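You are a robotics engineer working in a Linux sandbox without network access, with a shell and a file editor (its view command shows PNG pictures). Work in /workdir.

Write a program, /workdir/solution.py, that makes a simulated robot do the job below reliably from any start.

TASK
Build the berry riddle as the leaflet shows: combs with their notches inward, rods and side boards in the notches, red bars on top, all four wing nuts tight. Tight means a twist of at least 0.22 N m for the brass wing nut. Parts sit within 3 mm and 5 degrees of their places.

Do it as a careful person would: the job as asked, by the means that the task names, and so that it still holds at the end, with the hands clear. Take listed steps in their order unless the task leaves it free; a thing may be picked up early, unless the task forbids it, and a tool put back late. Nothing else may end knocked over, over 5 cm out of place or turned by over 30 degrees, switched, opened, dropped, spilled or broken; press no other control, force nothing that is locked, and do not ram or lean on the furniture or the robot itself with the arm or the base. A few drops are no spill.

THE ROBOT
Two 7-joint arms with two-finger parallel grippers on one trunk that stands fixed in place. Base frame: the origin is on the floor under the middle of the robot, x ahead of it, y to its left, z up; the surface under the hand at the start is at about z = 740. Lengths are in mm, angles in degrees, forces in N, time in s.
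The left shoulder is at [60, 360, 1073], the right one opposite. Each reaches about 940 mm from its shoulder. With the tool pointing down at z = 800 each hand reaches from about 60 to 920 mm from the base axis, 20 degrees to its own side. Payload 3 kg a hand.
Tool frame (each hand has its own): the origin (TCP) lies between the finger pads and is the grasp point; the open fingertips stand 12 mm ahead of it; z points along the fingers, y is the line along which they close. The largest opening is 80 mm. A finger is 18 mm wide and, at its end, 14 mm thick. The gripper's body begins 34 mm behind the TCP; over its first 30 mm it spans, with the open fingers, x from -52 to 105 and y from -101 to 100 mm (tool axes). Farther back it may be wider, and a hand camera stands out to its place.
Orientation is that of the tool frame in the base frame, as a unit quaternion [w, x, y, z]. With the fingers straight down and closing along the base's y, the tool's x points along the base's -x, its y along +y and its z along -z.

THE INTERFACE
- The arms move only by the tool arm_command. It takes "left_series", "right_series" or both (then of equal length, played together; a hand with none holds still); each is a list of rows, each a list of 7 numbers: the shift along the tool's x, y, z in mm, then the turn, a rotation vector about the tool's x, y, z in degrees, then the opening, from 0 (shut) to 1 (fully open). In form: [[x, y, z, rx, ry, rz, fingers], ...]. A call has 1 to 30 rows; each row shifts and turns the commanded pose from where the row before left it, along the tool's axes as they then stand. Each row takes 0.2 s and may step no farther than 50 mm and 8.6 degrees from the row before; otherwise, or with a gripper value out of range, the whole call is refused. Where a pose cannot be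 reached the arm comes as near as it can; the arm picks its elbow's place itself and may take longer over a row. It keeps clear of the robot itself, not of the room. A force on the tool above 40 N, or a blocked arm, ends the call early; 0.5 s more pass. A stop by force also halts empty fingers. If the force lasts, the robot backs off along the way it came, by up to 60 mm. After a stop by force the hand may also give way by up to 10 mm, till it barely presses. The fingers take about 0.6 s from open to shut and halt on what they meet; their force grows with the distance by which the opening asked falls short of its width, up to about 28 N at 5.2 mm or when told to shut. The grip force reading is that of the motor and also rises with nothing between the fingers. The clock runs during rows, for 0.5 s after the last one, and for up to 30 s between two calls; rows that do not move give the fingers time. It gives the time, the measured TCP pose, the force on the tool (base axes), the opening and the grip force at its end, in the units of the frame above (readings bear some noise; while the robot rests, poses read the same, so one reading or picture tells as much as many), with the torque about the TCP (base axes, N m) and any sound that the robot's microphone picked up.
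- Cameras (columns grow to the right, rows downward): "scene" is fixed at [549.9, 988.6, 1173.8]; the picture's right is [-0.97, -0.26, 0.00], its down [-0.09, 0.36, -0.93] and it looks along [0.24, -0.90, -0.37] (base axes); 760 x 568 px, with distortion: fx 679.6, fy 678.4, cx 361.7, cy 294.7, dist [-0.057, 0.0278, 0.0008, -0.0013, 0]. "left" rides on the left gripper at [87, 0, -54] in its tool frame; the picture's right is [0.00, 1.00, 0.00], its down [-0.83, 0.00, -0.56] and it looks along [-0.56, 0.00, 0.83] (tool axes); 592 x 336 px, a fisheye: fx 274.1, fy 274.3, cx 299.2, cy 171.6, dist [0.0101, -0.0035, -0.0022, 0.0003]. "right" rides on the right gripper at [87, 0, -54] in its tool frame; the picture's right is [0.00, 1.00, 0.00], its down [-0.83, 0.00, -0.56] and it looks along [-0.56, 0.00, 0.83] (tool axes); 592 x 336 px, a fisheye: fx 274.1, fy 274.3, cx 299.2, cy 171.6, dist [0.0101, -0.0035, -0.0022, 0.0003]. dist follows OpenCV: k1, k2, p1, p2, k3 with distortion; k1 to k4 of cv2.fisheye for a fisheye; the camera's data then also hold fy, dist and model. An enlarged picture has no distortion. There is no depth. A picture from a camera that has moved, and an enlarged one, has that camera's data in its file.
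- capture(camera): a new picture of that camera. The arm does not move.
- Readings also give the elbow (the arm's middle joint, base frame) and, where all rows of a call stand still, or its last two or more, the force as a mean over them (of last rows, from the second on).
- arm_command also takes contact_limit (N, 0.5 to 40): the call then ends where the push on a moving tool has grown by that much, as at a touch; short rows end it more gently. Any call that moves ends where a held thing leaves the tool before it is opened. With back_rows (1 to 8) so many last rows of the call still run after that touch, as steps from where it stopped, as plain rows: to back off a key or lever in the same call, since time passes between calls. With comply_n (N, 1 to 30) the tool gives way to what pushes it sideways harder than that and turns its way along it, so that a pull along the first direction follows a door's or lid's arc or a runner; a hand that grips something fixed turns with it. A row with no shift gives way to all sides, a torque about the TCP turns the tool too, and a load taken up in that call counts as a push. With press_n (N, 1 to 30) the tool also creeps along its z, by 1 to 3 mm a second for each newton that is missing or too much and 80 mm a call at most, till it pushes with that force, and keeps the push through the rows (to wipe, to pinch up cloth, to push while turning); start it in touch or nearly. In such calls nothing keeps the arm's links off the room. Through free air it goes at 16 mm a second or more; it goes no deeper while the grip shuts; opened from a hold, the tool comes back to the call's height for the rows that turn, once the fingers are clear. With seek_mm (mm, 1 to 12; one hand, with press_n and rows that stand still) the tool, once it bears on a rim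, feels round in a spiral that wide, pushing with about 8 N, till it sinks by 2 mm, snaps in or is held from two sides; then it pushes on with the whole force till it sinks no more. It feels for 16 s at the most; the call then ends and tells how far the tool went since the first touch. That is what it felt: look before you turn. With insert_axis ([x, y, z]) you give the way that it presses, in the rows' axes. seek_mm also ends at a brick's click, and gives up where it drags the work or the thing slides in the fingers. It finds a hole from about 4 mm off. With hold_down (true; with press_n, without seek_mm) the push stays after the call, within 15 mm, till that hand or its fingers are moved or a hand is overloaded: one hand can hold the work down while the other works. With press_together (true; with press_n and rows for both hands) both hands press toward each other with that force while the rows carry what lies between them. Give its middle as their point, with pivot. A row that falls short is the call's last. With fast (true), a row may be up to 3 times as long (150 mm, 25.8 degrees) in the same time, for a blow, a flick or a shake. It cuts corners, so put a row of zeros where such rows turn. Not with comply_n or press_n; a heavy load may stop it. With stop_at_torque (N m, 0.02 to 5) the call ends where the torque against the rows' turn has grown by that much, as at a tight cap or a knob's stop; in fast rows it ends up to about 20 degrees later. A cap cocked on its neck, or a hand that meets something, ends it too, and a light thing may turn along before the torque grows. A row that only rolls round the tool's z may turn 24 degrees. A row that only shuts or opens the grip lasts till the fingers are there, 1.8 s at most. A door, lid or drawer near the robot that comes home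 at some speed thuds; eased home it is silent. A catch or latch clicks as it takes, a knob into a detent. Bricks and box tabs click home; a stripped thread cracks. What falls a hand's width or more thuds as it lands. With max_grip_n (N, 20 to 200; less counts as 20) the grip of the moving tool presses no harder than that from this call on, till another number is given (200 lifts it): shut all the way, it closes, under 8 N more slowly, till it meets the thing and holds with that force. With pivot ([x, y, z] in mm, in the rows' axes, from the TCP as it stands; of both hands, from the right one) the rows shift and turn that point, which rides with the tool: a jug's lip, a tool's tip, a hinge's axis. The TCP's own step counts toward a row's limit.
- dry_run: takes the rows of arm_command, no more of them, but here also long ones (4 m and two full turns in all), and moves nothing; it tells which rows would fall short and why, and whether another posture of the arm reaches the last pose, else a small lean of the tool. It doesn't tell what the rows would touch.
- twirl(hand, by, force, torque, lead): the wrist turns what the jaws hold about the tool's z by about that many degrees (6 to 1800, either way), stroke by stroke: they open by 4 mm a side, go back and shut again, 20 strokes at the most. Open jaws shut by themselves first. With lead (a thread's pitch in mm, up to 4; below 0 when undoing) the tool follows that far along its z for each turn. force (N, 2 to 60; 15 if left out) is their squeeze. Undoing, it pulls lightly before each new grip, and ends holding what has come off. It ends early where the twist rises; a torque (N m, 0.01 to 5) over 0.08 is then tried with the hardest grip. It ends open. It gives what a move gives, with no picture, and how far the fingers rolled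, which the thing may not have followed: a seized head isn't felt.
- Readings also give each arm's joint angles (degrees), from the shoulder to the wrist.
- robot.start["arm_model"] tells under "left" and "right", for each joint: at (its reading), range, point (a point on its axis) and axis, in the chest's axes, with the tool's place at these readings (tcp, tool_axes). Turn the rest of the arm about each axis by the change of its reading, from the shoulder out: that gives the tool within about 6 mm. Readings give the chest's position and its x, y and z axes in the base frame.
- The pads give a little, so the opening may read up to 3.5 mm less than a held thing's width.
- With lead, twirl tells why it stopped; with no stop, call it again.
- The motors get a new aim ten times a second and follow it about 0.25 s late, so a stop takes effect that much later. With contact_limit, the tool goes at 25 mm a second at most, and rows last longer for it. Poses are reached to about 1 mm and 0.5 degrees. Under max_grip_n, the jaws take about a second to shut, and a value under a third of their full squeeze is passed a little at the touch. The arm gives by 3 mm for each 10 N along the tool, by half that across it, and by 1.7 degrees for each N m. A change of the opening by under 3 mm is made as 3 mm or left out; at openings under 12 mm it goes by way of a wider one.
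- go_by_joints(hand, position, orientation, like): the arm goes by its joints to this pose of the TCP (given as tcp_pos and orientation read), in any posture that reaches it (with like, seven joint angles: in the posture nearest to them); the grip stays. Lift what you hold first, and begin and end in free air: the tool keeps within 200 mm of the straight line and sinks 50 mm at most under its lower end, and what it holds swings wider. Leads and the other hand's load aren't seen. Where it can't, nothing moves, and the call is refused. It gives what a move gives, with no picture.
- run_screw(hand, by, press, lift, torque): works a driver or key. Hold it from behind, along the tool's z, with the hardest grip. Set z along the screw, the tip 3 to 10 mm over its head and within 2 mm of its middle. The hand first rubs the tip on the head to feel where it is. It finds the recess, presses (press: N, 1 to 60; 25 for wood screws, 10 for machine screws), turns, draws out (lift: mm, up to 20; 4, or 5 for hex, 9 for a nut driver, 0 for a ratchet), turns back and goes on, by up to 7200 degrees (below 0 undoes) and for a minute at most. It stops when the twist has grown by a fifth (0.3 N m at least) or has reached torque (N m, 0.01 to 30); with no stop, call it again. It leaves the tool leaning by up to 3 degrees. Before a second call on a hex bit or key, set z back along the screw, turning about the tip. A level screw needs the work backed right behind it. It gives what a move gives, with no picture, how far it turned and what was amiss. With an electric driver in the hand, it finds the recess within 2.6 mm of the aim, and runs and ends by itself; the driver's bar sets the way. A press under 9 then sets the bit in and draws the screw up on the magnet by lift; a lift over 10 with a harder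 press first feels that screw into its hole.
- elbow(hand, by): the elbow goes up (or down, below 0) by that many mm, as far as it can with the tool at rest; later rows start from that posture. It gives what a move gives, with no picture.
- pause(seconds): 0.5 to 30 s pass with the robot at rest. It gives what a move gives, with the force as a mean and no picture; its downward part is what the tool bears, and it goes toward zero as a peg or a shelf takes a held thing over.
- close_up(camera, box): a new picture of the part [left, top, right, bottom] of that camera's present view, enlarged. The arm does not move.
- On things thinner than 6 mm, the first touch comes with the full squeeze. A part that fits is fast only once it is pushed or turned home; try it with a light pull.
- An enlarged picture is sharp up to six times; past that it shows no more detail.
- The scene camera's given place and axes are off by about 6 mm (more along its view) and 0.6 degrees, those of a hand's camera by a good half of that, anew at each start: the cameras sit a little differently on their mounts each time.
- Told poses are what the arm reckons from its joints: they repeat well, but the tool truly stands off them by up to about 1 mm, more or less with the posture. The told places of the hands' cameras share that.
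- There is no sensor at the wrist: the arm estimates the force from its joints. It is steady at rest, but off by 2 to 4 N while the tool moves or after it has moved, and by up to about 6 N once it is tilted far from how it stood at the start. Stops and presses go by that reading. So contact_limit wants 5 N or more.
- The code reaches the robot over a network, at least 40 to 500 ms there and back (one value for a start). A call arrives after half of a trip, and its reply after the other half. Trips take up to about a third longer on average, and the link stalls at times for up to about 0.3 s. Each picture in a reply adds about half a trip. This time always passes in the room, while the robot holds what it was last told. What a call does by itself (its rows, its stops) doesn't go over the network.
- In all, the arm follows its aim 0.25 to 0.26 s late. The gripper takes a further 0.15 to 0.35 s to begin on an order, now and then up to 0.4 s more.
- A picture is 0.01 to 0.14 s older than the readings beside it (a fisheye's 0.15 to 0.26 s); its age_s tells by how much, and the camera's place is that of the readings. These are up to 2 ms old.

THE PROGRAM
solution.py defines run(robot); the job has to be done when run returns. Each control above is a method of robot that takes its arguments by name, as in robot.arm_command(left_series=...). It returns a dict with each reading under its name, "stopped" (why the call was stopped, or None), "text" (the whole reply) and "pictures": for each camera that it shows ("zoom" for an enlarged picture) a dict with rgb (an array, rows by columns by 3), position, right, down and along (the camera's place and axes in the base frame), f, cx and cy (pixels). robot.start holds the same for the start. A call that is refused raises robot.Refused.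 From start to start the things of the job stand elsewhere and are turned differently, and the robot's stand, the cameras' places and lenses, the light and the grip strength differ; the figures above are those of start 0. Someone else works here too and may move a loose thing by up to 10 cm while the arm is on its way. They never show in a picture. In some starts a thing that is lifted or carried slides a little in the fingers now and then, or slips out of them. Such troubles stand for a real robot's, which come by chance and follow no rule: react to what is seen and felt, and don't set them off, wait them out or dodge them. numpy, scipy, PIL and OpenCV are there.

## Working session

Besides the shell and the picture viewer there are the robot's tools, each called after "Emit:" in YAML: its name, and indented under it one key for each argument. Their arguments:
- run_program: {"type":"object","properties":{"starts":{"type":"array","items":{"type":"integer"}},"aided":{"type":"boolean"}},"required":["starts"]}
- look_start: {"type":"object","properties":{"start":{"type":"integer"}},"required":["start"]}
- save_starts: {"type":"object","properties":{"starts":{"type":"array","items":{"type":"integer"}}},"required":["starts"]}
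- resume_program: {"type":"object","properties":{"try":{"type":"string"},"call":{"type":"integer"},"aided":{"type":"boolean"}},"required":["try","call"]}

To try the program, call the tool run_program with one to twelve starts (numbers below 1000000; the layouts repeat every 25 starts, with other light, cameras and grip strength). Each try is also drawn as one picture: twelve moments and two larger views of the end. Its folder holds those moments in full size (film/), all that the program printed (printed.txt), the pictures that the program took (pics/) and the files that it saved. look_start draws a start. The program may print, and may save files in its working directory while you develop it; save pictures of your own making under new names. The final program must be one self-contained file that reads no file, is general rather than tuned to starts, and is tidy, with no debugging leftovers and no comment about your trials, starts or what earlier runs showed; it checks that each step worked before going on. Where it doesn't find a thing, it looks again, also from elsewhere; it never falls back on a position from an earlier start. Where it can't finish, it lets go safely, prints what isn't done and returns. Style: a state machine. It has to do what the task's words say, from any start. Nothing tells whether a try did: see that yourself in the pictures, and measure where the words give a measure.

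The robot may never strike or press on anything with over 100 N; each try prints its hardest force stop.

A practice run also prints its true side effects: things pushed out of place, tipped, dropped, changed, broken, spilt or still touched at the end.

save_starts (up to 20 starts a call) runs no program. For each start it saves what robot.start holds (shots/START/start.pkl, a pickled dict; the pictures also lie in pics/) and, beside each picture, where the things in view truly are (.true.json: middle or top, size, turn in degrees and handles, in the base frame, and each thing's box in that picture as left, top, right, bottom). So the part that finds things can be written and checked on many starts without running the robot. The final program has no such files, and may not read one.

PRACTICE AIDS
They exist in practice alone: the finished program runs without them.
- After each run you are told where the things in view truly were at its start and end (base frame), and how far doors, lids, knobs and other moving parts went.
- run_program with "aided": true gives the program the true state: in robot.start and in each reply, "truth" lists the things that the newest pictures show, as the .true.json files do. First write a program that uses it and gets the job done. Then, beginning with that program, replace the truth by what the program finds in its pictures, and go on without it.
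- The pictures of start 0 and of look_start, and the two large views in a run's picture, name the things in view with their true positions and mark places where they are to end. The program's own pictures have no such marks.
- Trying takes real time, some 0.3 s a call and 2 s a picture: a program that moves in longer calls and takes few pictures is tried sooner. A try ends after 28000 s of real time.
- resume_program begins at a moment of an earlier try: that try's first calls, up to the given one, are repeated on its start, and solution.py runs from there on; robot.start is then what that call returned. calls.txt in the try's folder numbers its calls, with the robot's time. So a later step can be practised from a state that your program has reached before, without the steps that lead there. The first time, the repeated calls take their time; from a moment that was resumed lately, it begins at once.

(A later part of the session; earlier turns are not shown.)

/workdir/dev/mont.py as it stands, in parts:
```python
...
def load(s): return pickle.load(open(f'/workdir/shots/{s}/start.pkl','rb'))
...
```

View /tmp/a.png

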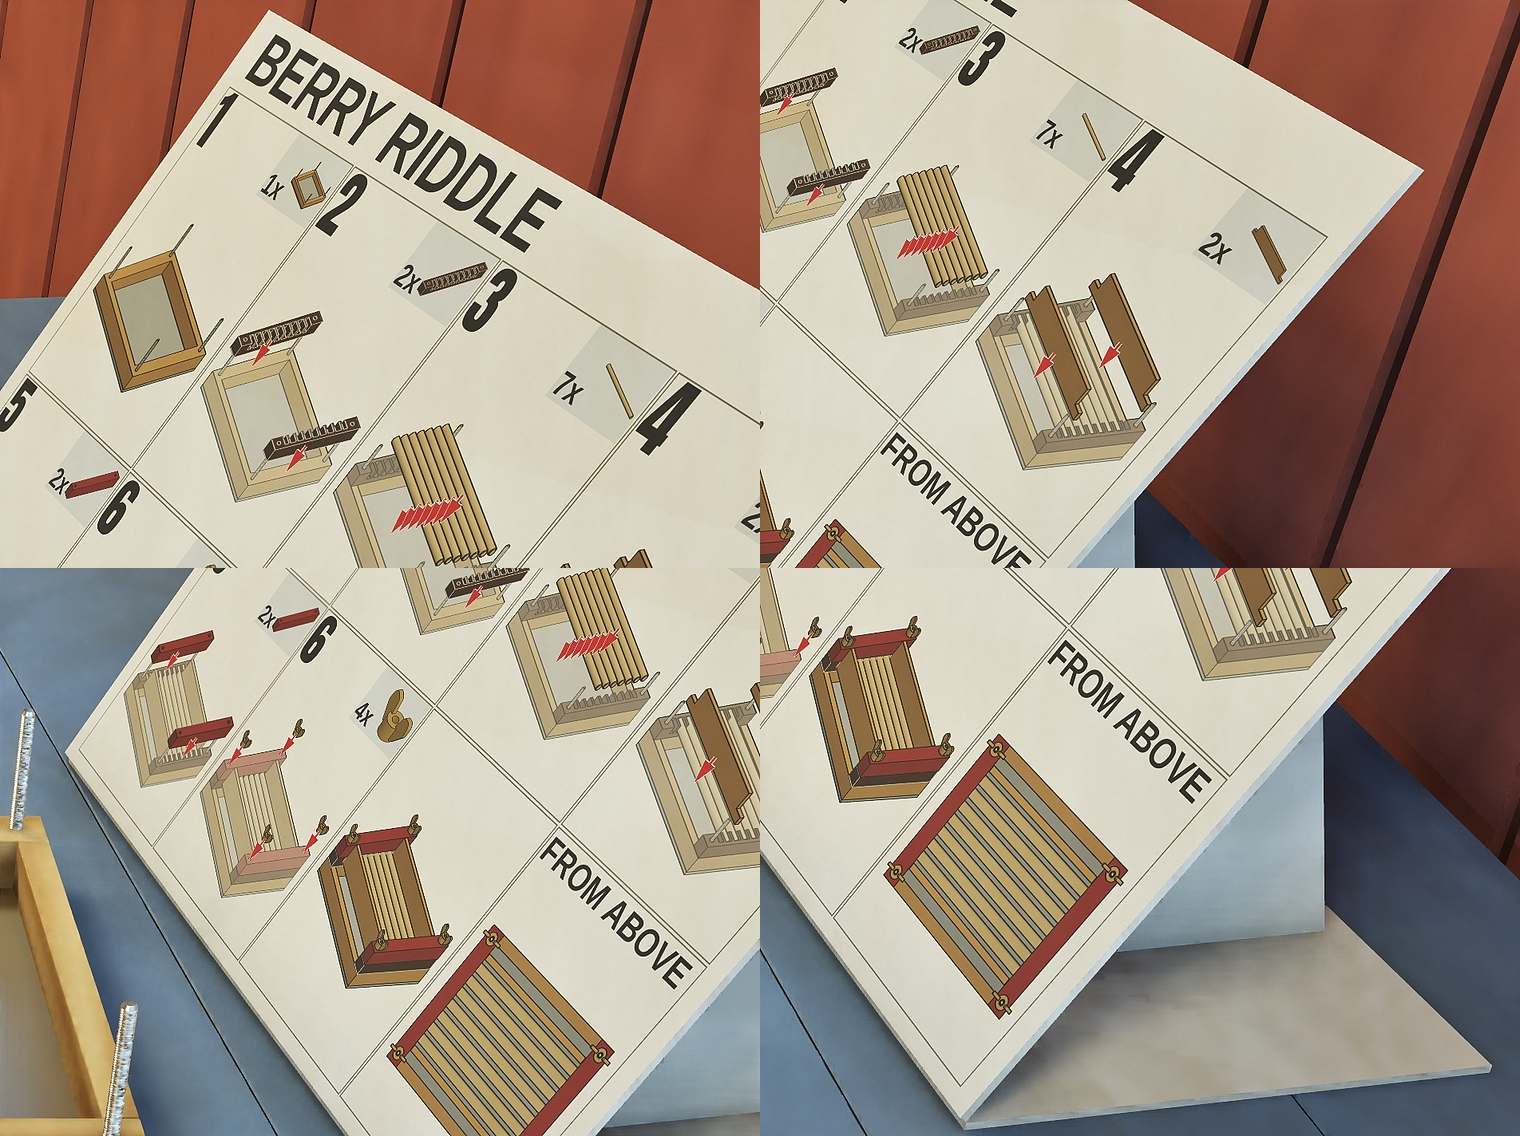

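View /tmp/b.png

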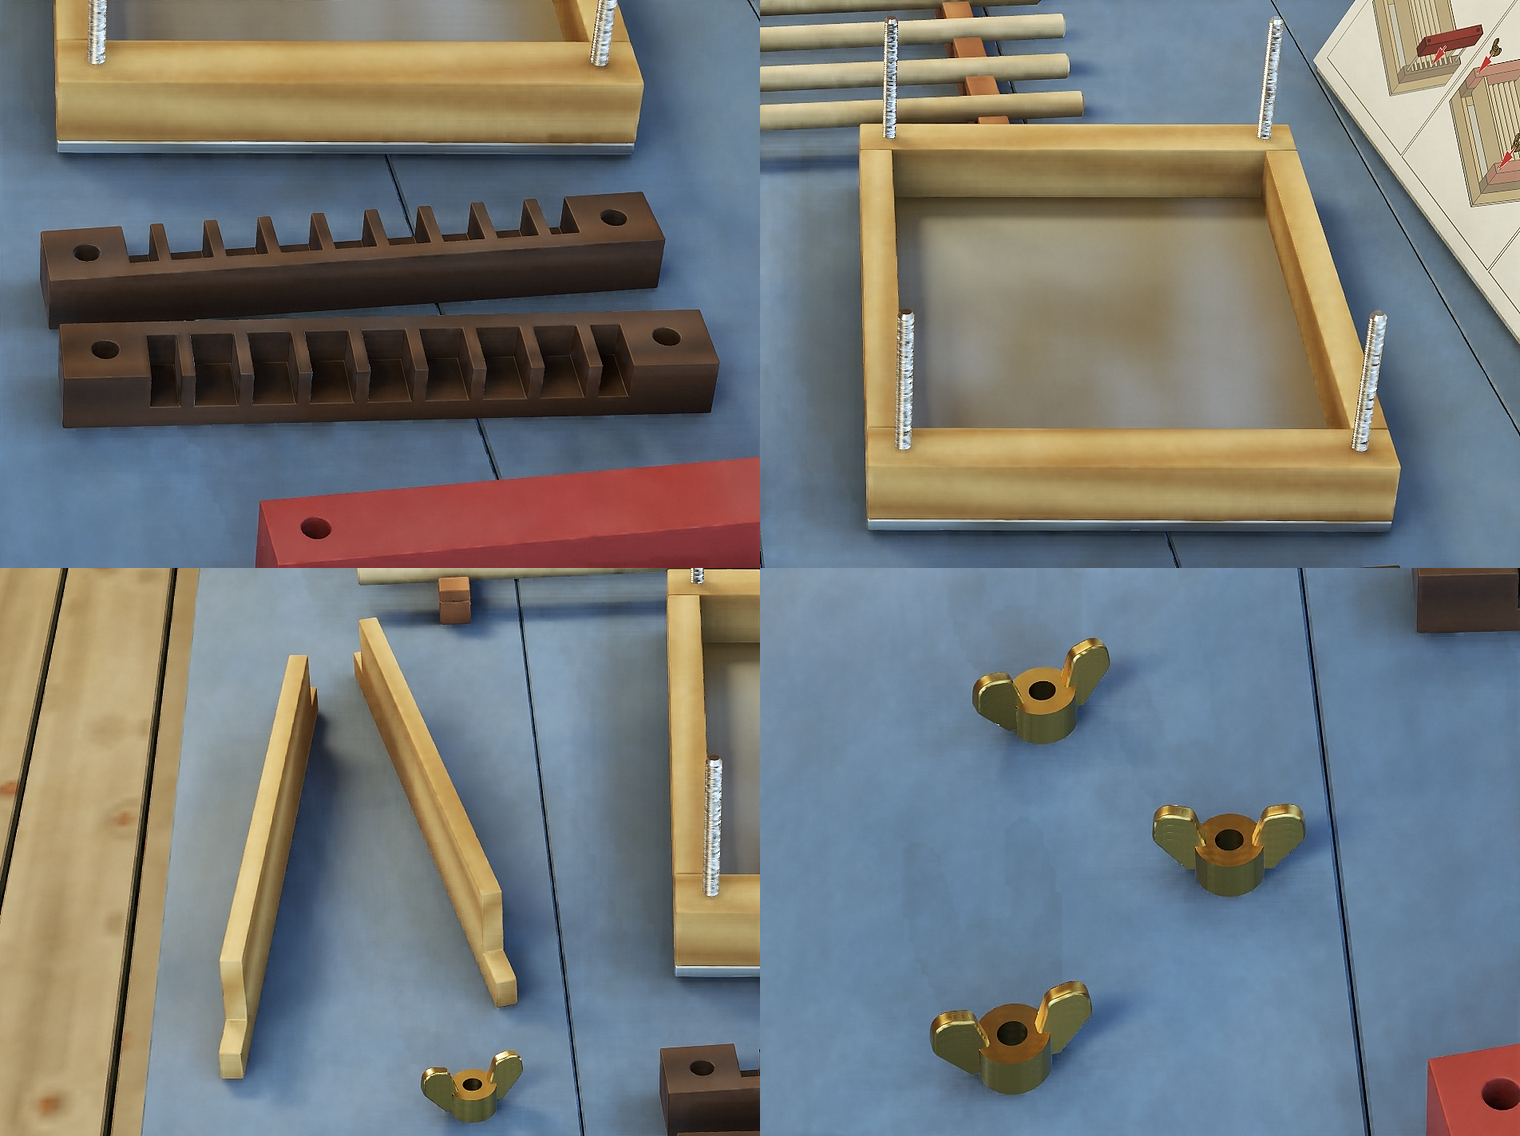

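View /workdir/runs/005_start3/film.png

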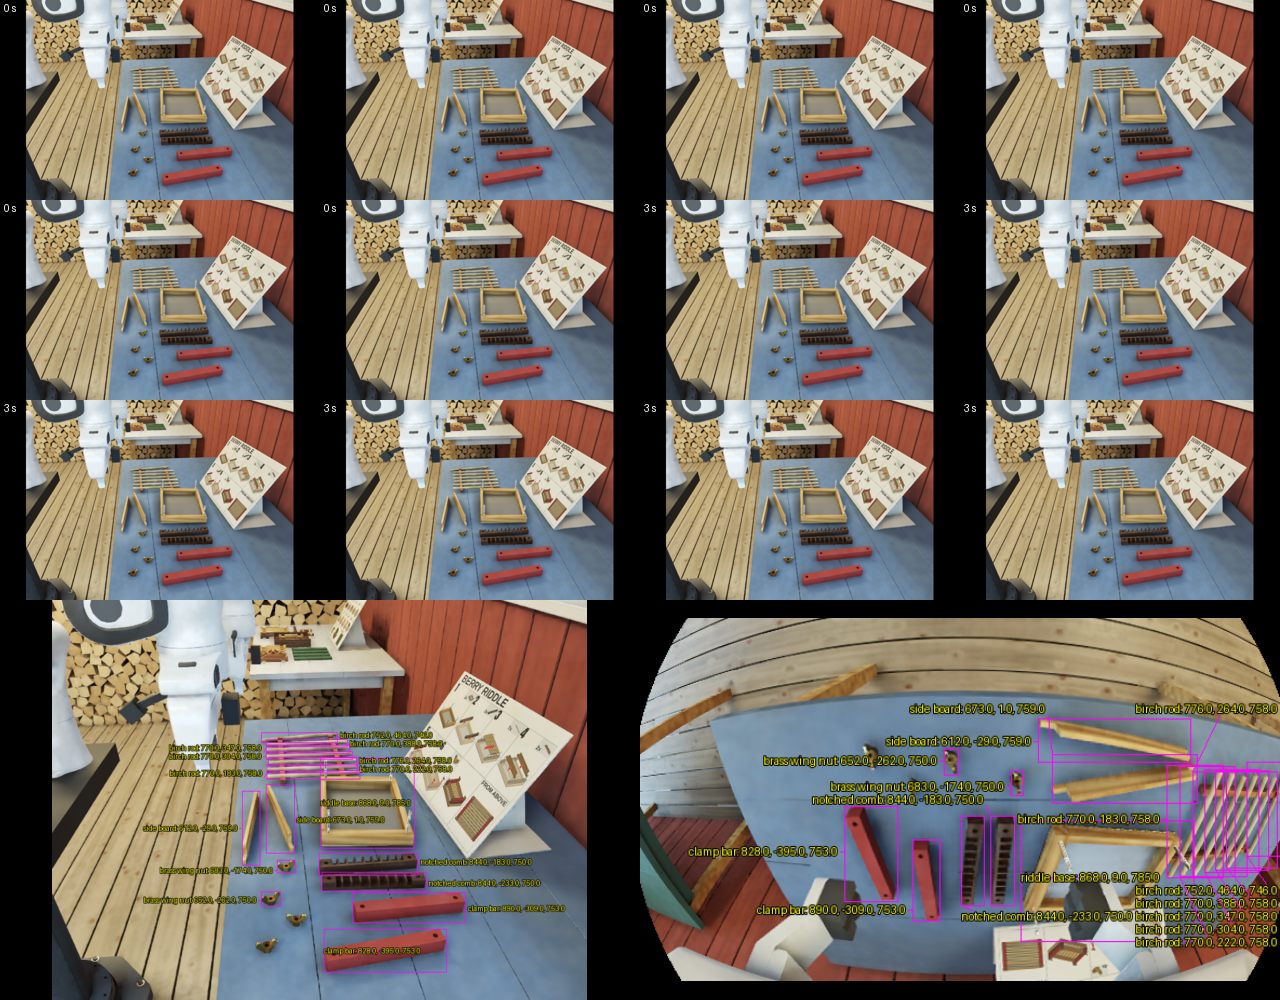

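```bash
cd /workdir; cat > dev/h.py <<'E'
import numpy as np, pickle, time, math
from scipy.spatial.transform import Rotation as Ro
def quat2R(q): return Ro.from_quat([q[1],q[2],q[3],q[0]]).as_matrix()
def R2quat(R):
    q=Ro.from_matrix(R).as_quat(); return [float(q[3]),float(q[0]),float(q[1]),float(q[2])]
DOWN=np.diag([-1.,1,-1])
def ori(yaw=0,pitch=0,roll=0):
    # pitch>0 raises the camera side
    return Ro.from_euler('z',yaw,degrees=True).as_matrix()@DOWN@Ro.from_euler('y',pitch,degrees=True).as_matrix()@Ro.from_euler('x',roll,degrees=True).as_matrix()
class Rig:
    def __init__(s,robot):
        s.r=robot; s.last=dict(robot.start); s.grip={'left':1.,'right':1.}; s.shots=[]
    def upd(s,r):
        s.last.update({k:v for k,v in r.items()}); return r
    def pose(s,h): return np.array(s.last[h+'_tcp_pos']),quat2R(s.last[h+'_orientation'])
    def rows(s,p0,R0,p1,R1,g,step=40,ang=8):
        rv=Ro.from_matrix(R0.T@R1).as_rotvec(degrees=True)
        n=max(1,math.ceil(np.linalg.norm(p1-p0)/step),math.ceil(np.linalg.norm(rv)/ang))
        out=[];R=R0
        for i in range(n):
            out.append([*map(float,R.T@(p1-p0)/n),*map(float,rv/n),float(g)])
            R=R@Ro.from_rotvec(rv/n,degrees=True).as_matrix()
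        return out
    def move(s,h,p,R=None,g=None,step=40,**kw):
        p0,R0=s.pose(h)
        if R is None: R=R0
        if g is not None: s.grip[h]=g
        rows=s.rows(p0,R0,np.array(p,float),R,s.grip[h],step)
        for i in range(0,len(rows),30):
            t=time.time()
            r=s.upd(s.r.arm_command(**{h+'_series':rows[i:i+30]},**kw))
        p1,R1=s.pose(h)
        print('move',h,np.round(p,1),'err',np.round(p1-p,2),np.round(Ro.from_matrix(R1@R.T).as_rotvec(degrees=True),2),'stop',r['stopped'],'F',r[h+'_wrist_force'],'gap',r[h+'_finger_gap'],'t',r['time'],'real %.1f'%(time.time()-t),list(r.get('pictures',{})))
        return r
    def fingers(s,h,g):
        s.grip[h]=g
        r=s.upd(s.r.arm_command(**{h+'_series':[[0,0,0,0,0,0,g]]}))
        print('fingers',g,r[h+'_finger_gap'],r[h+'_gripper_force'],r['time'],r['stopped']); return r
    def shot(s,cam,box=None,tag=''):
        t=time.time()
        r=s.r.capture(camera=cam) if box is None else s.r.close_up(camera=cam,box=box)
        p=r['pictures'][cam if box is None else 'zoom']
        s.shots.append(dict(cam=cam,box=box,tag=tag,pic=p,truth=r.get('truth'),last={k:v for k,v in s.last.items() if k not in('pictures','truth','text')}))
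        print('shot',len(s.shots)-1,cam,box,'real %.1f'%(time.time()-t))
        return p
    def save(s): pickle.dump(s.shots,open('shots.pkl','wb'))
E
cat > solution.py <<'E'
import sys; sys.path.insert(0,'/workdir/dev')
from h import *
def run(robot):
    g=Rig(robot)
    r=g.move('right',[700,-230,900],ori(0)); print(r['text'])
    r=g.move('right',[700,-230,900],ori(0))
    r=g.upd(robot.arm_command(right_series=[[0,0,0,0,0,0,1]])); print(r['right_tcp_pos'])
    r=g.upd(robot.arm_command(right_series=[[0.3,0,0,0,0,0,1]])); print(r['right_tcp_pos'])
    r=g.upd(robot.arm_command(right_series=[[0,0.3,0,0,0,0,1]])); print(r['right_tcp_pos'])
    r=g.upd(robot.pause(seconds=1)); print(r['right_tcp_pos'])
    p0,R0=g.pose('right')
    for p,R in (([950,-118,830],ori(0)),([830,-118,830],ori(0)),([800,-118,830],ori(0)),([850,-183,760],ori(0)),([850,-183,760],ori(179,20))):
        rv=Ro.from_matrix(R0.T@R).as_rotvec(degrees=True)
        print(p,robot.dry_run(right_series=[[*map(float,R0.T@(np.array(p)-p0)),*map(float,rv),1]])['text'])
    g.shot('right')
    for box in ([0,0,592,336],[148,84,444,252],[246,140,346,196],[450,200,592,336],[200,236,400,336]):
        p=g.shot('right',box); print({k:(v if k!='rgb' else v.shape) for k,v in p.items()})
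    t=time.time()
    r=g.upd(robot.go_by_joints(hand='right',position=[760,-230,900],orientation=R2quat(ori(180,15)))); print(r['text'],time.time()-t)
    g.shot('right'); g.shot('scene')
    g.save()
E
```

```text
(no output)
```

Emit:
run_program:
  starts: [3]

```text
start 3: the program ran to its end; ended at 14 s after 20 calls; force stops 0; side effects: none; picture: runs/006_start3/film.png
truly, at the start (base frame, mm): riddle base middle [868.0, 9.0, 785.0], turned -96.0 degrees; birch rod middle [752.0, 464.0, 746.0], turned 8.0 degrees; birch rod middle [770.0, 388.0, 758.0], turned 0.0 degrees; birch rod middle [770.0, 347.0, 758.0], turned 0.0 degrees; birch rod middle [770.0, 304.0, 758.0], turned 0.0 degrees; birch rod middle [776.0, 264.0, 758.0], turned 0.0 degrees; birch rod middle [770.0, 222.0, 758.0], turned 0.0 degrees; birch rod middle [770.0, 183.0, 758.0], turned 0.0 degrees; notched comb middle [844.0, -183.0, 750.0], turned -89.0 degrees; side board middle [612.0, -29.0, 759.0], turned -96.0 degrees; clamp bar middle [890.0, -309.0, 753.0], turned -88.0 degrees; notched comb middle [844.0, -233.0, 750.0], turned 87.0 degrees; side board middle [673.0, 1.0, 759.0], turned -78.0 degrees; clamp bar middle [828.0, -395.0, 753.0], turned -83.0 degrees; brass wing nut middle [683.0, -174.0, 750.0], turned 15.0 degrees; brass wing nut middle [652.0, -262.0, 750.0], turned 23.0 degrees
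truly, at the end (base frame, mm): riddle base middle [868.0, 9.0, 785.0], turned -96.0 degrees; birch rod middle [752.0, 464.0, 746.0], turned 8.0 degrees; birch rod middle [770.0, 388.0, 758.0], turned 0.0 degrees; birch rod middle [770.0, 347.0, 758.0], turned 0.0 degrees; birch rod middle [770.0, 304.0, 758.0], turned 0.0 degrees; birch rod middle [776.0, 264.0, 758.0], turned 0.0 degrees; birch rod middle [770.0, 222.0, 758.0], turned 0.0 degrees; birch rod middle [770.0, 183.0, 758.0], turned 0.0 degrees; notched comb middle [844.0, -183.0, 750.0], turned -89.0 degrees; side board middle [612.0, -29.0, 759.0], turned -96.0 degrees; clamp bar middle [890.0, -309.0, 753.0], turned -88.0 degrees; notched comb middle [844.0, -233.0, 750.0], turned 87.0 degrees; side board middle [673.0, 1.0, 759.0], turned -78.0 degrees; clamp bar middle [828.0, -395.0, 753.0], turned -83.0 degrees; brass wing nut middle [683.0, -174.0, 750.0], turned 15.0 degrees; brass wing nut middle [652.0, -262.0, 750.0], turned 23.0 degrees
hes the last pose from here; it does with the tool turned by [21.0, -21.0, 0.0] degrees about the base axes)
[850, -183, 760] every row is in reach
shot 0 right None real 0.8
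shot 1 right [0, 0, 592, 336] real 0.8
{'position': array([ 613.2, -229.9,  953.5]), 'right': array([ 2.0e-04,  1.0e+00, -1.3e-03]), 'down': array([8.259e-01, 5.000e-04, 5.638e-01]), 'along': array([ 0.5638, -0.0013, -0.8259]), 'f': 138.0, 'cx': 295.8, 'cy': 295.8, 'age_s': 0.23, 'rgb': (592, 592, 3)}
shot 2 right [148, 84, 444, 252] real 0.8
{'position': array([ 613.2, -229.8,  953.5]), 'right': array([ 2.0e-04,  1.0e+00, -1.3e-03]), 'down': array([8.259e-01, 5.000e-04, 5.638e-01]), 'along': array([ 0.5638, -0.0012, -0.8259]), 'f': 476.5, 'cx': 303.7, 'cy': 303.5, 'age_s': 0.202, 'rgb': (592, 592, 3)}
shot 3 right [246, 140, 346, 196] real 0.7
{'position': array([ 613.2, -229.8,  953.5]), 'right': array([ 2.0e-04,  1.0e+00, -1.3e-03]), 'down': array([8.259e-01, 6.000e-04, 5.638e-01]), 'along': array([ 0.5638, -0.0012, -0.8259]), 'f': 1597.5, 'cx': 315.4, 'cy': 317.2, 'age_s': 0.198, 'rgb': (592, 592, 3)}
shot 4 right [450, 200, 592, 336] real 0.7
{'position': array([ 613.2, -229.8,  953.5]), 'right': array([ 2.0e-04,  1.0e+00, -1.3e-03]), 'down': array([8.259e-01, 6.000e-04, 5.638e-01]), 'along': array([ 0.5638, -0.0012, -0.8259]), 'f': 291.8, 'cx': -33.9, 'cy': -33.9, 'age_s': 0.214, 'rgb': (592, 592, 3)}
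shot 5 right [200, 236, 400, 336] real 0.7
{'position': array([ 613.2, -229.8,  953.5]), 'right': array([ 3.0e-04,  1.0e+00, -1.3e-03]), 'down': array([8.259e-01, 5.000e-04, 5.638e-01]), 'along': array([ 0.5638, -0.0013, -0.8259]), 'f': 677.5, 'cx': 293.3, 'cy': -28.5, 'age_s': 0.2, 'rgb': (592, 592, 3)}
time: 13.4
left_tcp_pos: [597.3, 210.2, 1002.6]
left_orientation: [0.0, 0.001, 1.0, 0.001]
left_wrist_force: [0.0, 0.4, 1.0]
left_wrist_torque: [-0.18, 0.3, -0.01]
left_finger_gap: 80.0
left_gripper_force: 0.2
left_joint angles: [10.6, 6.1, 5.1, 121.5, -0.7, 52.5, 16.0]
left_elbow: [171.8, 331.9, 1379.1]
right_tcp_pos: [760.2, -230.1, 900.1]
right_orientation: [-0.001, 0.992, 0.001, 0.13]
right_wrist_force: [0.0, 0.4, -0.2]
right_wrist_torque: [-0.2, 0.02, -0.02]
right_finger_gap: 80.0
right_gripper_force: 0.1
right_joint angles: [-20.2, 40.2, 35.1, 98.8, -39.9, 37.6, -144.7]
right_elbow: [315.9, -404.0, 1271.0]
chest position: [0.1, -0.0, 1073.0]
chest axes: [[1.0, 0.0, 0.0], [0.0, 1.0, 0.0], [0.0, 0.0, 1.0]] 1.042881727218628
shot 6 right None real 1.1
shot 7 scene None real 0.9
```

```bash
cd /workdir; head -48 runs/006_start3/printed.txt | cut -c1-330; ls runs/006_start3/pics | tr '\n' ' '; python3 - <<'E'
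import cv2,numpy as np,pickle
S=pickle.load(open('/workdir/runs/006_start3/shots.pkl','rb'))
im=[s['pic']['rgb'][:,:,::-1] for s in S]
cv2.imwrite('/tmp/a.png',np.vstack([np.hstack([im[0],im[6]]),np.hstack([im[2],im[3]]),np.hstack([im[1],im[5]])]))
E
```

```text
move right [ 700 -230  900] err [-0.1 -0.3  0. ] [0.   0.11 0.  ] stop None F [0.7, -0.3, 1.6] gap 80.0 t 1.6 real 0.4 []
time: 1.6
left_tcp_pos: [597.0, 210.2, 1002.8]
left_orientation: [0.0, 0.002, 1.0, 0.001]
left_wrist_force: [-1.0, 0.4, 1.1]
left_wrist_torque: [-0.15, 0.07, -0.23]
left_finger_gap: 80.0
left_gripper_force: 0.1
left_joint angles: [10.6, 6.1, 5.1, 121.5, -0.8, 52.5, 16.0]
left_elbow: [171.8, 331.9, 1379.1]
right_tcp_pos: [699.9, -230.3, 900.0]
right_orientation: [-0.001, 0.0, 1.0, 0.0]
right_wrist_force: [0.7, -0.3, 1.6]
right_wrist_torque: [-0.09, 0.09, -0.14]
right_finger_gap: 80.0
right_gripper_force: 0.0
right_joint angles: [7.4, 29.6, 4.4, 103.2, -3.0, 47.4, 13.3]
right_elbow: [285.1, -324.1, 1307.0]
right joints allow a turn about the tool's z of: [140.0, -250.0]
chest position: [-0.2, -0.0, 1073.0]
chest axes: [[1.0, 0.0, 0.0003], [0.0, 1.0, 0.0], [-0.0003, 0.0, 1.0]]
move right [ 700 -230  900] err [-0.1  0.5 -0.3] [ 0.   -0.11  0.  ] stop None F [1.0, 0.0, 1.0] gap 80.0 t 2.5 real 0.2 []
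[699.9, -229.6, 899.6]
[699.9, -229.6, 899.6]
[699.9, -229.5, 899.6]
[699.9, -229.6, 899.6]
[950, -118, 830] right hand would fall short: row 1 (row 1: the arm is stretched; short by 120.0 mm and 0.0 degrees; no clear posture reaches the last pose from here)
[830, -118, 830] every row is in reach
[800, -118, 830] every row is in reach
[850, -183, 760] right hand would fall short: row 1 (row 1: the arm is stretched; short by 11.0 mm and 0.0 degrees; no clear posture reaches the last pose from here; it does with the tool turned by [21.0, -21.0, 0.0] degrees about the base axes)
[850, -183, 760] every row is in reach
shot 0 right None real 0.8
shot 1 right [0, 0, 592, 336] real 0.8
{'position': array([ 613.2, -229.9,  953.5]), 'right': array([ 2.0e-04,  1.0e+00, -1.3e-03]), 'down': array([8.259e-01, 5.000e-04, 5.638e-01]), 'along': array([ 0.5638, -0.0013, -0.8259]), 'f': 138.0, 'cx': 295.8, 'cy': 295.8, 'age_s': 0.23, 'rgb': (592, 592, 3)}
shot 2 right [148, 84, 444, 252] real 0.8
{'position': array([ 613.2, -229.8,  953.5]), 'right': array([ 2.0e-04,  1.0e+00, -1.3e-03]), 'down': array([8.259e-01, 5.000e-04, 5.638e-01]), 'along': array([ 0.5638, -0.0012, -0.8259]), 'f': 476.5, 'cx': 303.7, 'cy': 303.5, 'age_s': 0.202, 'rgb': (592, 592, 3)}
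shot 3 right [246, 140, 346, 196] real 0.7
{'position': array([ 613.2, -229.8,  953.5]), 'right': array([ 2.0e-04,  1.0e+00, -1.3e-03]), 'down': array([8.259e-01, 6.000e-04, 5.638e-01]), 'along': array([ 0.5638, -0.0012, -0.8259]), 'f': 1597.5, 'cx': 315.4, 'cy': 317.2, 'age_s': 0.198, 'rgb': (592, 592, 3)}
shot 4 right [450, 200, 592, 336] real 0.7
{'position': array([ 613.2, -229.8,  953.5]), 'right': array([ 2.0e-04,  1.0e+00, -1.3e-03]), 'down': array([8.259e-01, 6.000e-04, 5.638e-01]), 'along': array([ 0.5638, -0.0012, -0.8259]), 'f': 291.8, 'cx': -33.9, 'cy': -33.9, 'age_s': 0.214, 'rgb': (592, 592, 3)}
shot 5 right [200, 236, 400, 336] real 0.7
{'position': array([ 613.2, -229.8,  953.5]), 'right': array([ 3.0e-04,  1.0e+00, -1.3e-03]), 'down': array([8.259e-01, 5.000e-04, 5.638e-01]), 'along': array([ 0.5638, -0.0013, -0.8259]), 'f': 677.5, 'cx': 293.3, 'cy': -28.5, 'age_s': 0.2, 'rgb': (592, 592, 3)}
time: 13.4
left_tcp_pos: [597.3, 210.2, 1002.6]
left_orientation: [0.0, 0.001, 1.0, 0.001]
left_wrist_force: [0.0, 0.4, 1.0]
left_wrist_torque: [-0.18, 0.3, -0.01]
left_finger_gap: 80.0
000_left.json 000_left.png 000_right.json 000_right.png 000_scene.json 000_scene.png 013_right.json 013_right.png 014_zoom.json 014_zoom.png 015_zoom.json 015_zoom.png 016_zoom.json 016_zoom.png 017_zoom.json 017_zoom.png 018_zoom.json 018_zoom.png 021_right.json 021_right.png 022_scene.json 022_scene.png 
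```

View /tmp/a.png

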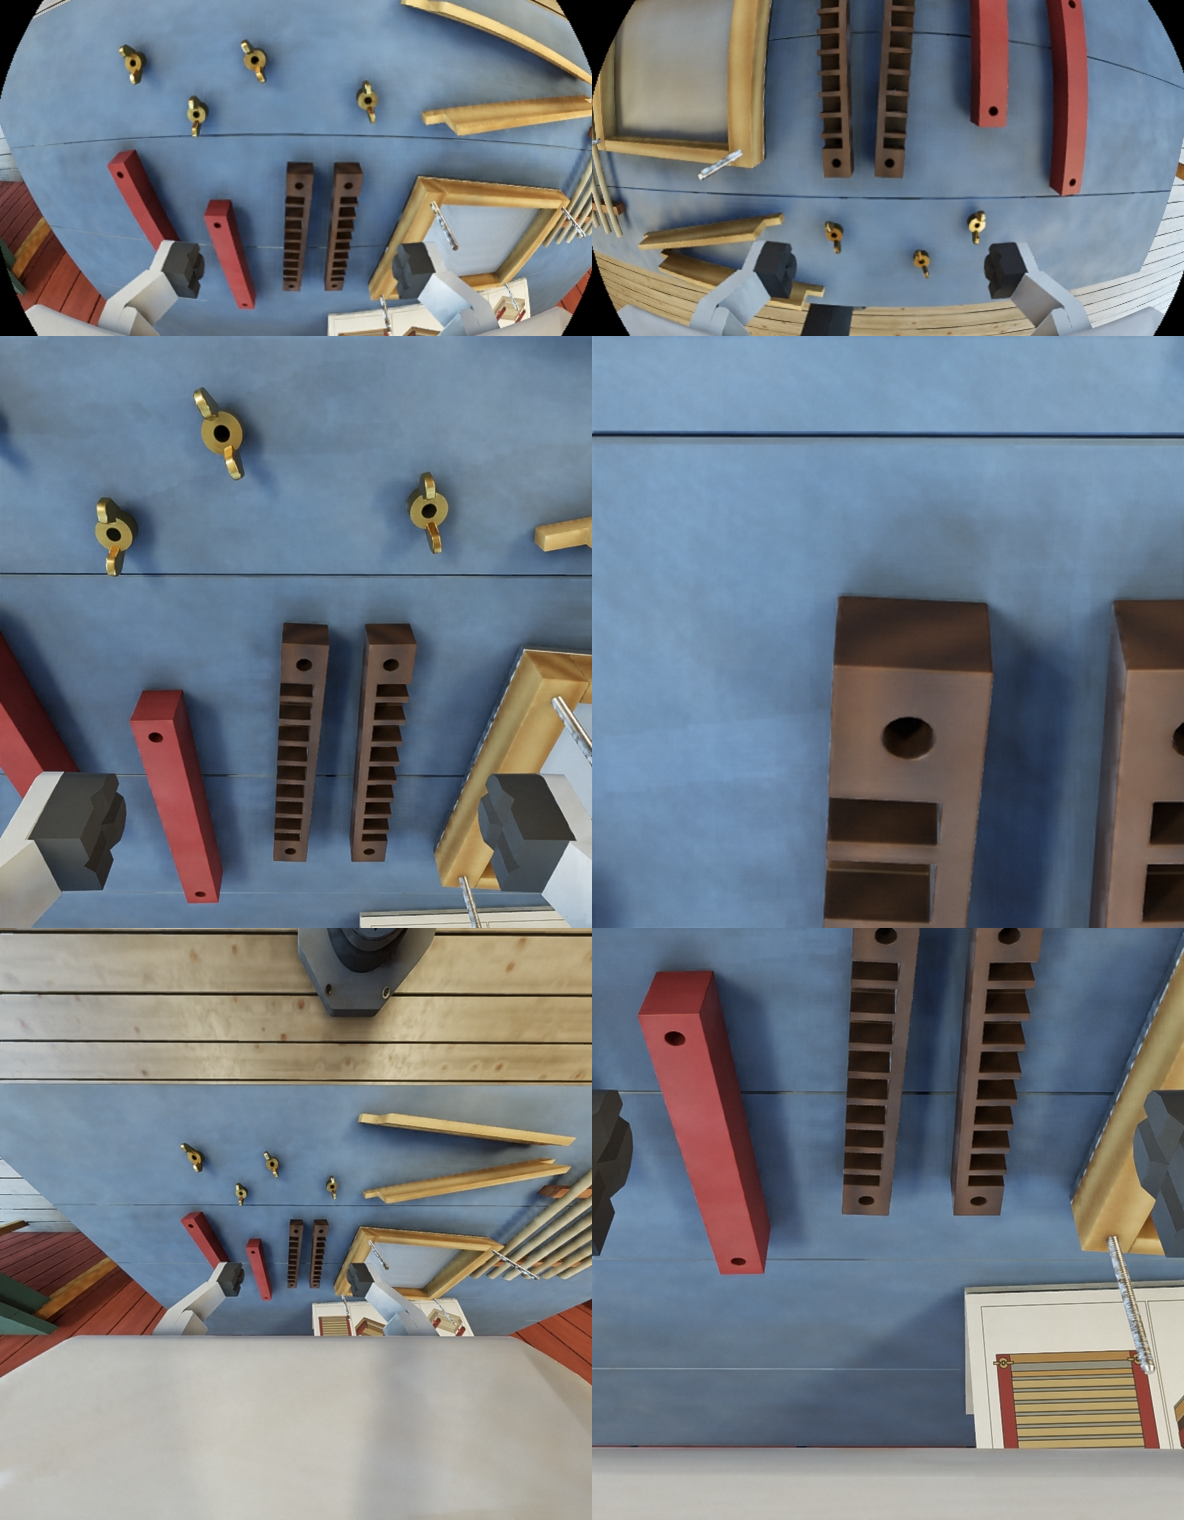

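```bash
cd /workdir; cat >> dev/h.py <<'E'
def lookat(cam_pos,target,up=(0,0,1)):
    """tool pose whose camera sits at cam_pos and looks at target; picture's up is about `up`."""
    a=np.array(target,float)-cam_pos; a/=np.linalg.norm(a)
    r=np.cross(a,up); r/=np.linalg.norm(r); d=np.cross(a,r)
    Cw=np.c_[r,d,a]; Ct=np.c_[[0,1,0],[-.827,0,-.562],[-.562,0,.827]]
    R=Ro.from_matrix(Cw@Ct.T).as_matrix()
    return np.array(cam_pos)-R@np.array([87,0,-54.]),R
def joints(g,h,p,R,like=None):
    kw={} if like is None else dict(like=like)
    r=g.upd(g.r.go_by_joints(hand=h,position=[float(v) for v in p],orientation=R2quat(R),**kw))
    p1,R1=g.pose(h)
    print('joints',h,np.round(p,1),'err',np.round(p1-p,2),np.round(Ro.from_matrix(R1@R.T).as_rotvec(degrees=True),2),r['stopped'],r[h+'_joint angles'],r['time'])
def boxat(g,cam,P,half):
    if cam=='scene': c=g.r.start['pictures']['scene']; C=np.c_[c['right'],c['down'],c['along']]; o=c['position']
    else:
        p,R=g.pose(cam); c=g.r.start['pictures'][cam]
        C=R@np.c_[[0,1,0],[-.827,0,-.562],[-.562,0,.827]]; o=p+R@np.array([87,0,-54.])
    v=C.T@(np.array(P,float)-o)
    if cam=='scene': u=np.array([c['cx'],c['cy']])+c['f']*v[:2]/v[2]
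    else:
        rr=np.hypot(*v[:2]); th=math.atan2(rr,v[2]); u=np.array([c['cx'],c['cy']])+c['f']*th*v[:2]/rr
    H,W=c['rgb'].shape[:2]
    return [int(max(0,u[0]-half)),int(max(0,u[1]-half)),int(min(W,u[0]+half)),int(min(H,u[1]+half))]
E
cat > solution.py <<'E'
import sys; sys.path.insert(0,'/workdir/dev')
from h import *
def run(robot):
    g=Rig(robot)
    g.shot('right',[120,220,230,330]); g.shot('right',[370,220,480,330])
    # hand seen from the scene camera
    g.move('left',[500,400,1050],ori(0))
    g.move('right',[669,-400,900],ori(0)); g.shot('scene',boxat(g,'scene',[640,-400,960],190),'side')
    g.move('right',[669,-400,900],ori(90)); g.shot('scene',boxat(g,'scene',[669,-400,960],190),'front')
    g.shot('scene',boxat(g,'scene',[669,-400,910],64),'front')
    g.move('right',[669,-400,1000],ori(0)); g.shot('scene',boxat(g,'scene',[669,-400,1010],64),'pad')
    g.move('right',[550,-300,1000],ori(0))
    # boards away
    for (x,y,yaw),dst in (((612,-29,-96),(585,330)),((673,1,-78),(625,330))):
        g.move('left',[x,y,850],ori(yaw+180),g=0.4)
        g.move('left',[x,y,770]); g.fingers('left',0)
        g.move('left',[x,y,850]); g.shot('left',[0,0,592,336])
        g.move('left',[*dst,850],ori(90)); g.move('left',[*dst,775]); g.move('left',[*dst,768],step=2,contact_limit=5); g.fingers('left',0.3); g.move('left',[*dst,900])
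    g.move('left',[500,400,1000],ori(0))
    a=np.radians(-96); ex=np.array([np.cos(a),np.sin(a),0]); ey=np.array([-np.sin(a),np.cos(a),0])
    P=np.array([868,9,0])+ex*30-ey*90
    g.move('right',P+[0,0,880],ori(-96),g=0.5); g.shot('right',[0,0,592,336])
    g.move('right',P+[0,0,766],contact_limit=8); g.fingers('right',0); g.shot('scene',boxat(g,'scene',P+[0,0,790],100))
    g.move('right',[700,-30,766],ori(-90),step=10)
    g.move('right',[590,-30,766],ori(-90),step=10)
    g.fingers('right',.5); g.move('right',[590,-30,900]); g.move('right',[500,-300,1000],ori(0))
    g.shot('scene'); g.save()
E
```

```text
(no output)
```

Emit:
run_program:
  starts: [3]

```text
start 3: the program ran to its end; ended at 69 s after 43 calls; force stops 0; side effects: none; picture: runs/007_start3/film.png
truly, at the start (base frame, mm): riddle base middle [868.0, 9.0, 785.0], turned -96.0 degrees; birch rod middle [752.0, 464.0, 746.0], turned 8.0 degrees; birch rod middle [770.0, 388.0, 758.0], turned 0.0 degrees; birch rod middle [770.0, 347.0, 758.0], turned 0.0 degrees; birch rod middle [770.0, 304.0, 758.0], turned 0.0 degrees; birch rod middle [776.0, 264.0, 758.0], turned 0.0 degrees; birch rod middle [770.0, 222.0, 758.0], turned 0.0 degrees; birch rod middle [770.0, 183.0, 758.0], turned 0.0 degrees; notched comb middle [844.0, -183.0, 750.0], turned -89.0 degrees; side board middle [612.0, -29.0, 759.0], turned -96.0 degrees; clamp bar middle [890.0, -309.0, 753.0], turned -88.0 degrees; notched comb middle [844.0, -233.0, 750.0], turned 87.0 degrees; side board middle [673.0, 1.0, 759.0], turned -78.0 degrees; clamp bar middle [828.0, -395.0, 753.0], turned -83.0 degrees; brass wing nut middle [683.0, -174.0, 750.0], turned 15.0 degrees; brass wing nut middle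 [652.0, -262.0, 750.0], turned 23.0 degrees
truly, at the end (base frame, mm): riddle base middle [680.0, -1.0, 785.0], turned -90.0 degrees; birch rod middle [753.0, 464.0, 746.0], turned 8.0 degrees; birch rod middle [770.0, 388.0, 758.0], turned 0.0 degrees; birch rod middle [770.0, 347.0, 758.0], turned 0.0 degrees; birch rod middle [770.0, 304.0, 758.0], turned 0.0 degrees; birch rod middle [776.0, 264.0, 758.0], turned 0.0 degrees; birch rod middle [770.0, 222.0, 758.0], turned 0.0 degrees; birch rod middle [770.0, 183.0, 758.0], turned 0.0 degrees; notched comb middle [844.0, -183.0, 750.0], turned -89.0 degrees; side board middle [586.0, 332.0, 759.0], turned -90.0 degrees; clamp bar middle [890.0, -309.0, 753.0], turned -88.0 degrees; notched comb middle [844.0, -233.0, 750.0], turned 87.0 degrees; side board middle [626.0, 331.0, 759.0], turned -90.0 degrees; clamp bar middle [828.0, -395.0, 753.0], turned -83.0 degrees; brass wing nut middle [683.0, -174.0, 750.0], turned 15.0 degrees; brass wing nut middle [652.0, -262.0, 750.0], turned 23.0 degrees
0.  ] stop stopped in row 4 (left hand): the force on the tool changed by as much as was asked; the commanded pose now lies on the row's line, as far along as the tool got F [-0.8, 0.1, 1.0] gap 7.8 t 27.0 real 0.8 []
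fingers 0.3 23.6 0.0 28.4 None
move left [585 330 900] err [ 0.   0.3 -0.7] [0. 0. 0.] stop None F [-0.2, 0.3, 1.1] gap 23.6 t 29.9 real 0.4 []
move left [673   1 850] err [ 0.4 -0.3  1.3] [-0.06 -0.25  0.18] stop None F [-0.6, -0.4, 1.5] gap 31.6 t 32.5 real 1.0 []
move left [673   1 770] err [-0.2 -0.1  0.7] [-0.07 -0.09 -0.  ] stop None F [-0.3, 0.0, 1.8] gap 31.6 t 33.8 real 0.4 []
fingers 0 7.8 27.5 35.2 None
move left [673   1 850] err [-0.1  0.8 -0.6] [ 0.09 -0.07  0.  ] stop None F [0.7, -0.6, 1.2] gap 7.8 t 36.3 real 0.8 []
shot 7 left [0, 0, 592, 336] real 0.8
move left [625 330 850] err [ 0.9 -1.3  0. ] [-0.32  0.32  0.08] stop None F [-0.4, -1.8, 0.9] gap 7.8 t 39.0 real 1.3 []
move left [625 330 775] err [0.8 1.  0.2] [ 0.08 -0.08 -0.  ] stop None F [-0.5, -0.1, 2.5] gap 7.8 t 40.0 real 0.6 []
move left [625 330 768] err [ 0.4 -0.1  2.1] [0.08 0.08 0.08] stop stopped in row 4 (left hand): the force on the tool changed by as much as was asked; the commanded pose now lies on the row's line, as far along as the tool got F [1.0, 0.3, 2.8] gap 7.8 t 41.8 real 0.8 []
fingers 0.3 23.6 0.1 42.8 None
move left [625 330 900] err [-1.1  0.3  0.4] [0. 0. 0.] stop None F [0.2, 0.1, 0.7] gap 23.6 t 44.3 real 0.4 []
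move left [ 500  400 1000] err [-0.5  0.3 -0.7] [-0.11 -0.11 -0.34] stop None F [0.6, -0.7, 2.3] gap 23.6 t 47.4 real 0.8 []
move right [775.4 -11.4 880. ] err [-0.16  0.03  0.1 ] [-0.07  0.25 -0.  ] stop None F [0.6, -0.1, 0.7] gap 40.0 t 50.9 real 1.2 []
shot 8 right [0, 0, 592, 336] real 0.8
move right [775.4 -11.4 766. ] err [ 0.54 -0.17  0.  ] [-0.01 -0.16  0.  ] stop None F [1.0, -1.0, 1.9] gap 40.0 t 56.4 real 1.4 []
fingers 0 13.9 27.5 57.6 None
shot 9 scene [282, 187, 482, 387] real 0.8
move right [700 -30 766] err [ 0.9 -0.2  0.1] [ 0.08 -0.08 -0.49] stop None F [4.7, -0.2, 0.5] gap 13.9 t 60.1 real 1.2 []
move right [590 -30 766] err [ 1.1 -0.3  0.7] [-0.08 -0.08 -0.16] stop None F [4.9, -1.2, 1.7] gap 13.9 t 63.2 real 1.6 []
fingers 0.5 40.0 0.1 64.5 None
move right [590 -30 900] err [-0.3  0.  -0.3] [0. 0. 0.] stop None F [0.2, -0.5, -0.1] gap 40.0 t 65.9 real 0.4 []
move right [ 500 -300 1000] err [-0.1 -0.6 -0.7] [ 0.46 -0.11  0.23] stop None F [-0.4, -0.6, 1.5] gap 40.0 t 69.0 real 0.8 []
shot 10 scene None real 1.1
```

```bash
cd /workdir; cat > dev/v.py <<'E'
#!/usr/bin/env python3
"""v.py RUN cols size idx... -> /tmp/a.png montage of shots"""
import cv2,numpy as np,pickle,sys,glob
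def run_dir(n): return glob.glob(f'/workdir/runs/{int(n):03d}_*')[0]
def shots(n): return pickle.load(open(run_dir(n)+'/shots.pkl','rb'))
def mont(ims,cols,w,out='/tmp/a.png',labels=None):
    o=[]
    for i,im in enumerate(ims):
        im=cv2.resize(im,(w,int(im.shape[0]*w/im.shape[1])),interpolation=cv2.INTER_AREA if im.shape[1]>w else cv2.INTER_CUBIC)
        im=np.ascontiguousarray(im)
        if labels: cv2.putText(im,str(labels[i]),(4,16),0,0.5,(0,255,255),1)
        o.append(im)
    H=max(i.shape[0] for i in o); o=[np.pad(i,((0,H-i.shape[0]),(0,0),(0,0))) for i in o]
    while len(o)%cols: o.append(o[0]*0)
    cv2.imwrite(out,np.vstack([np.hstack(o[i:i+cols]) for i in range(0,len(o),cols)]))
if __name__=='__main__':
    S=shots(sys.argv[1]); idx=list(map(int,sys.argv[4:]))
    mont([S[i]['pic']['rgb'][:,:,::-1] for i in idx],int(sys.argv[2]),int(sys.argv[3]),labels=idx)
E
python3 dev/v.py 7 3 520 0 1 2 3 4 5 6 9 10
```

```text
(no output)
```

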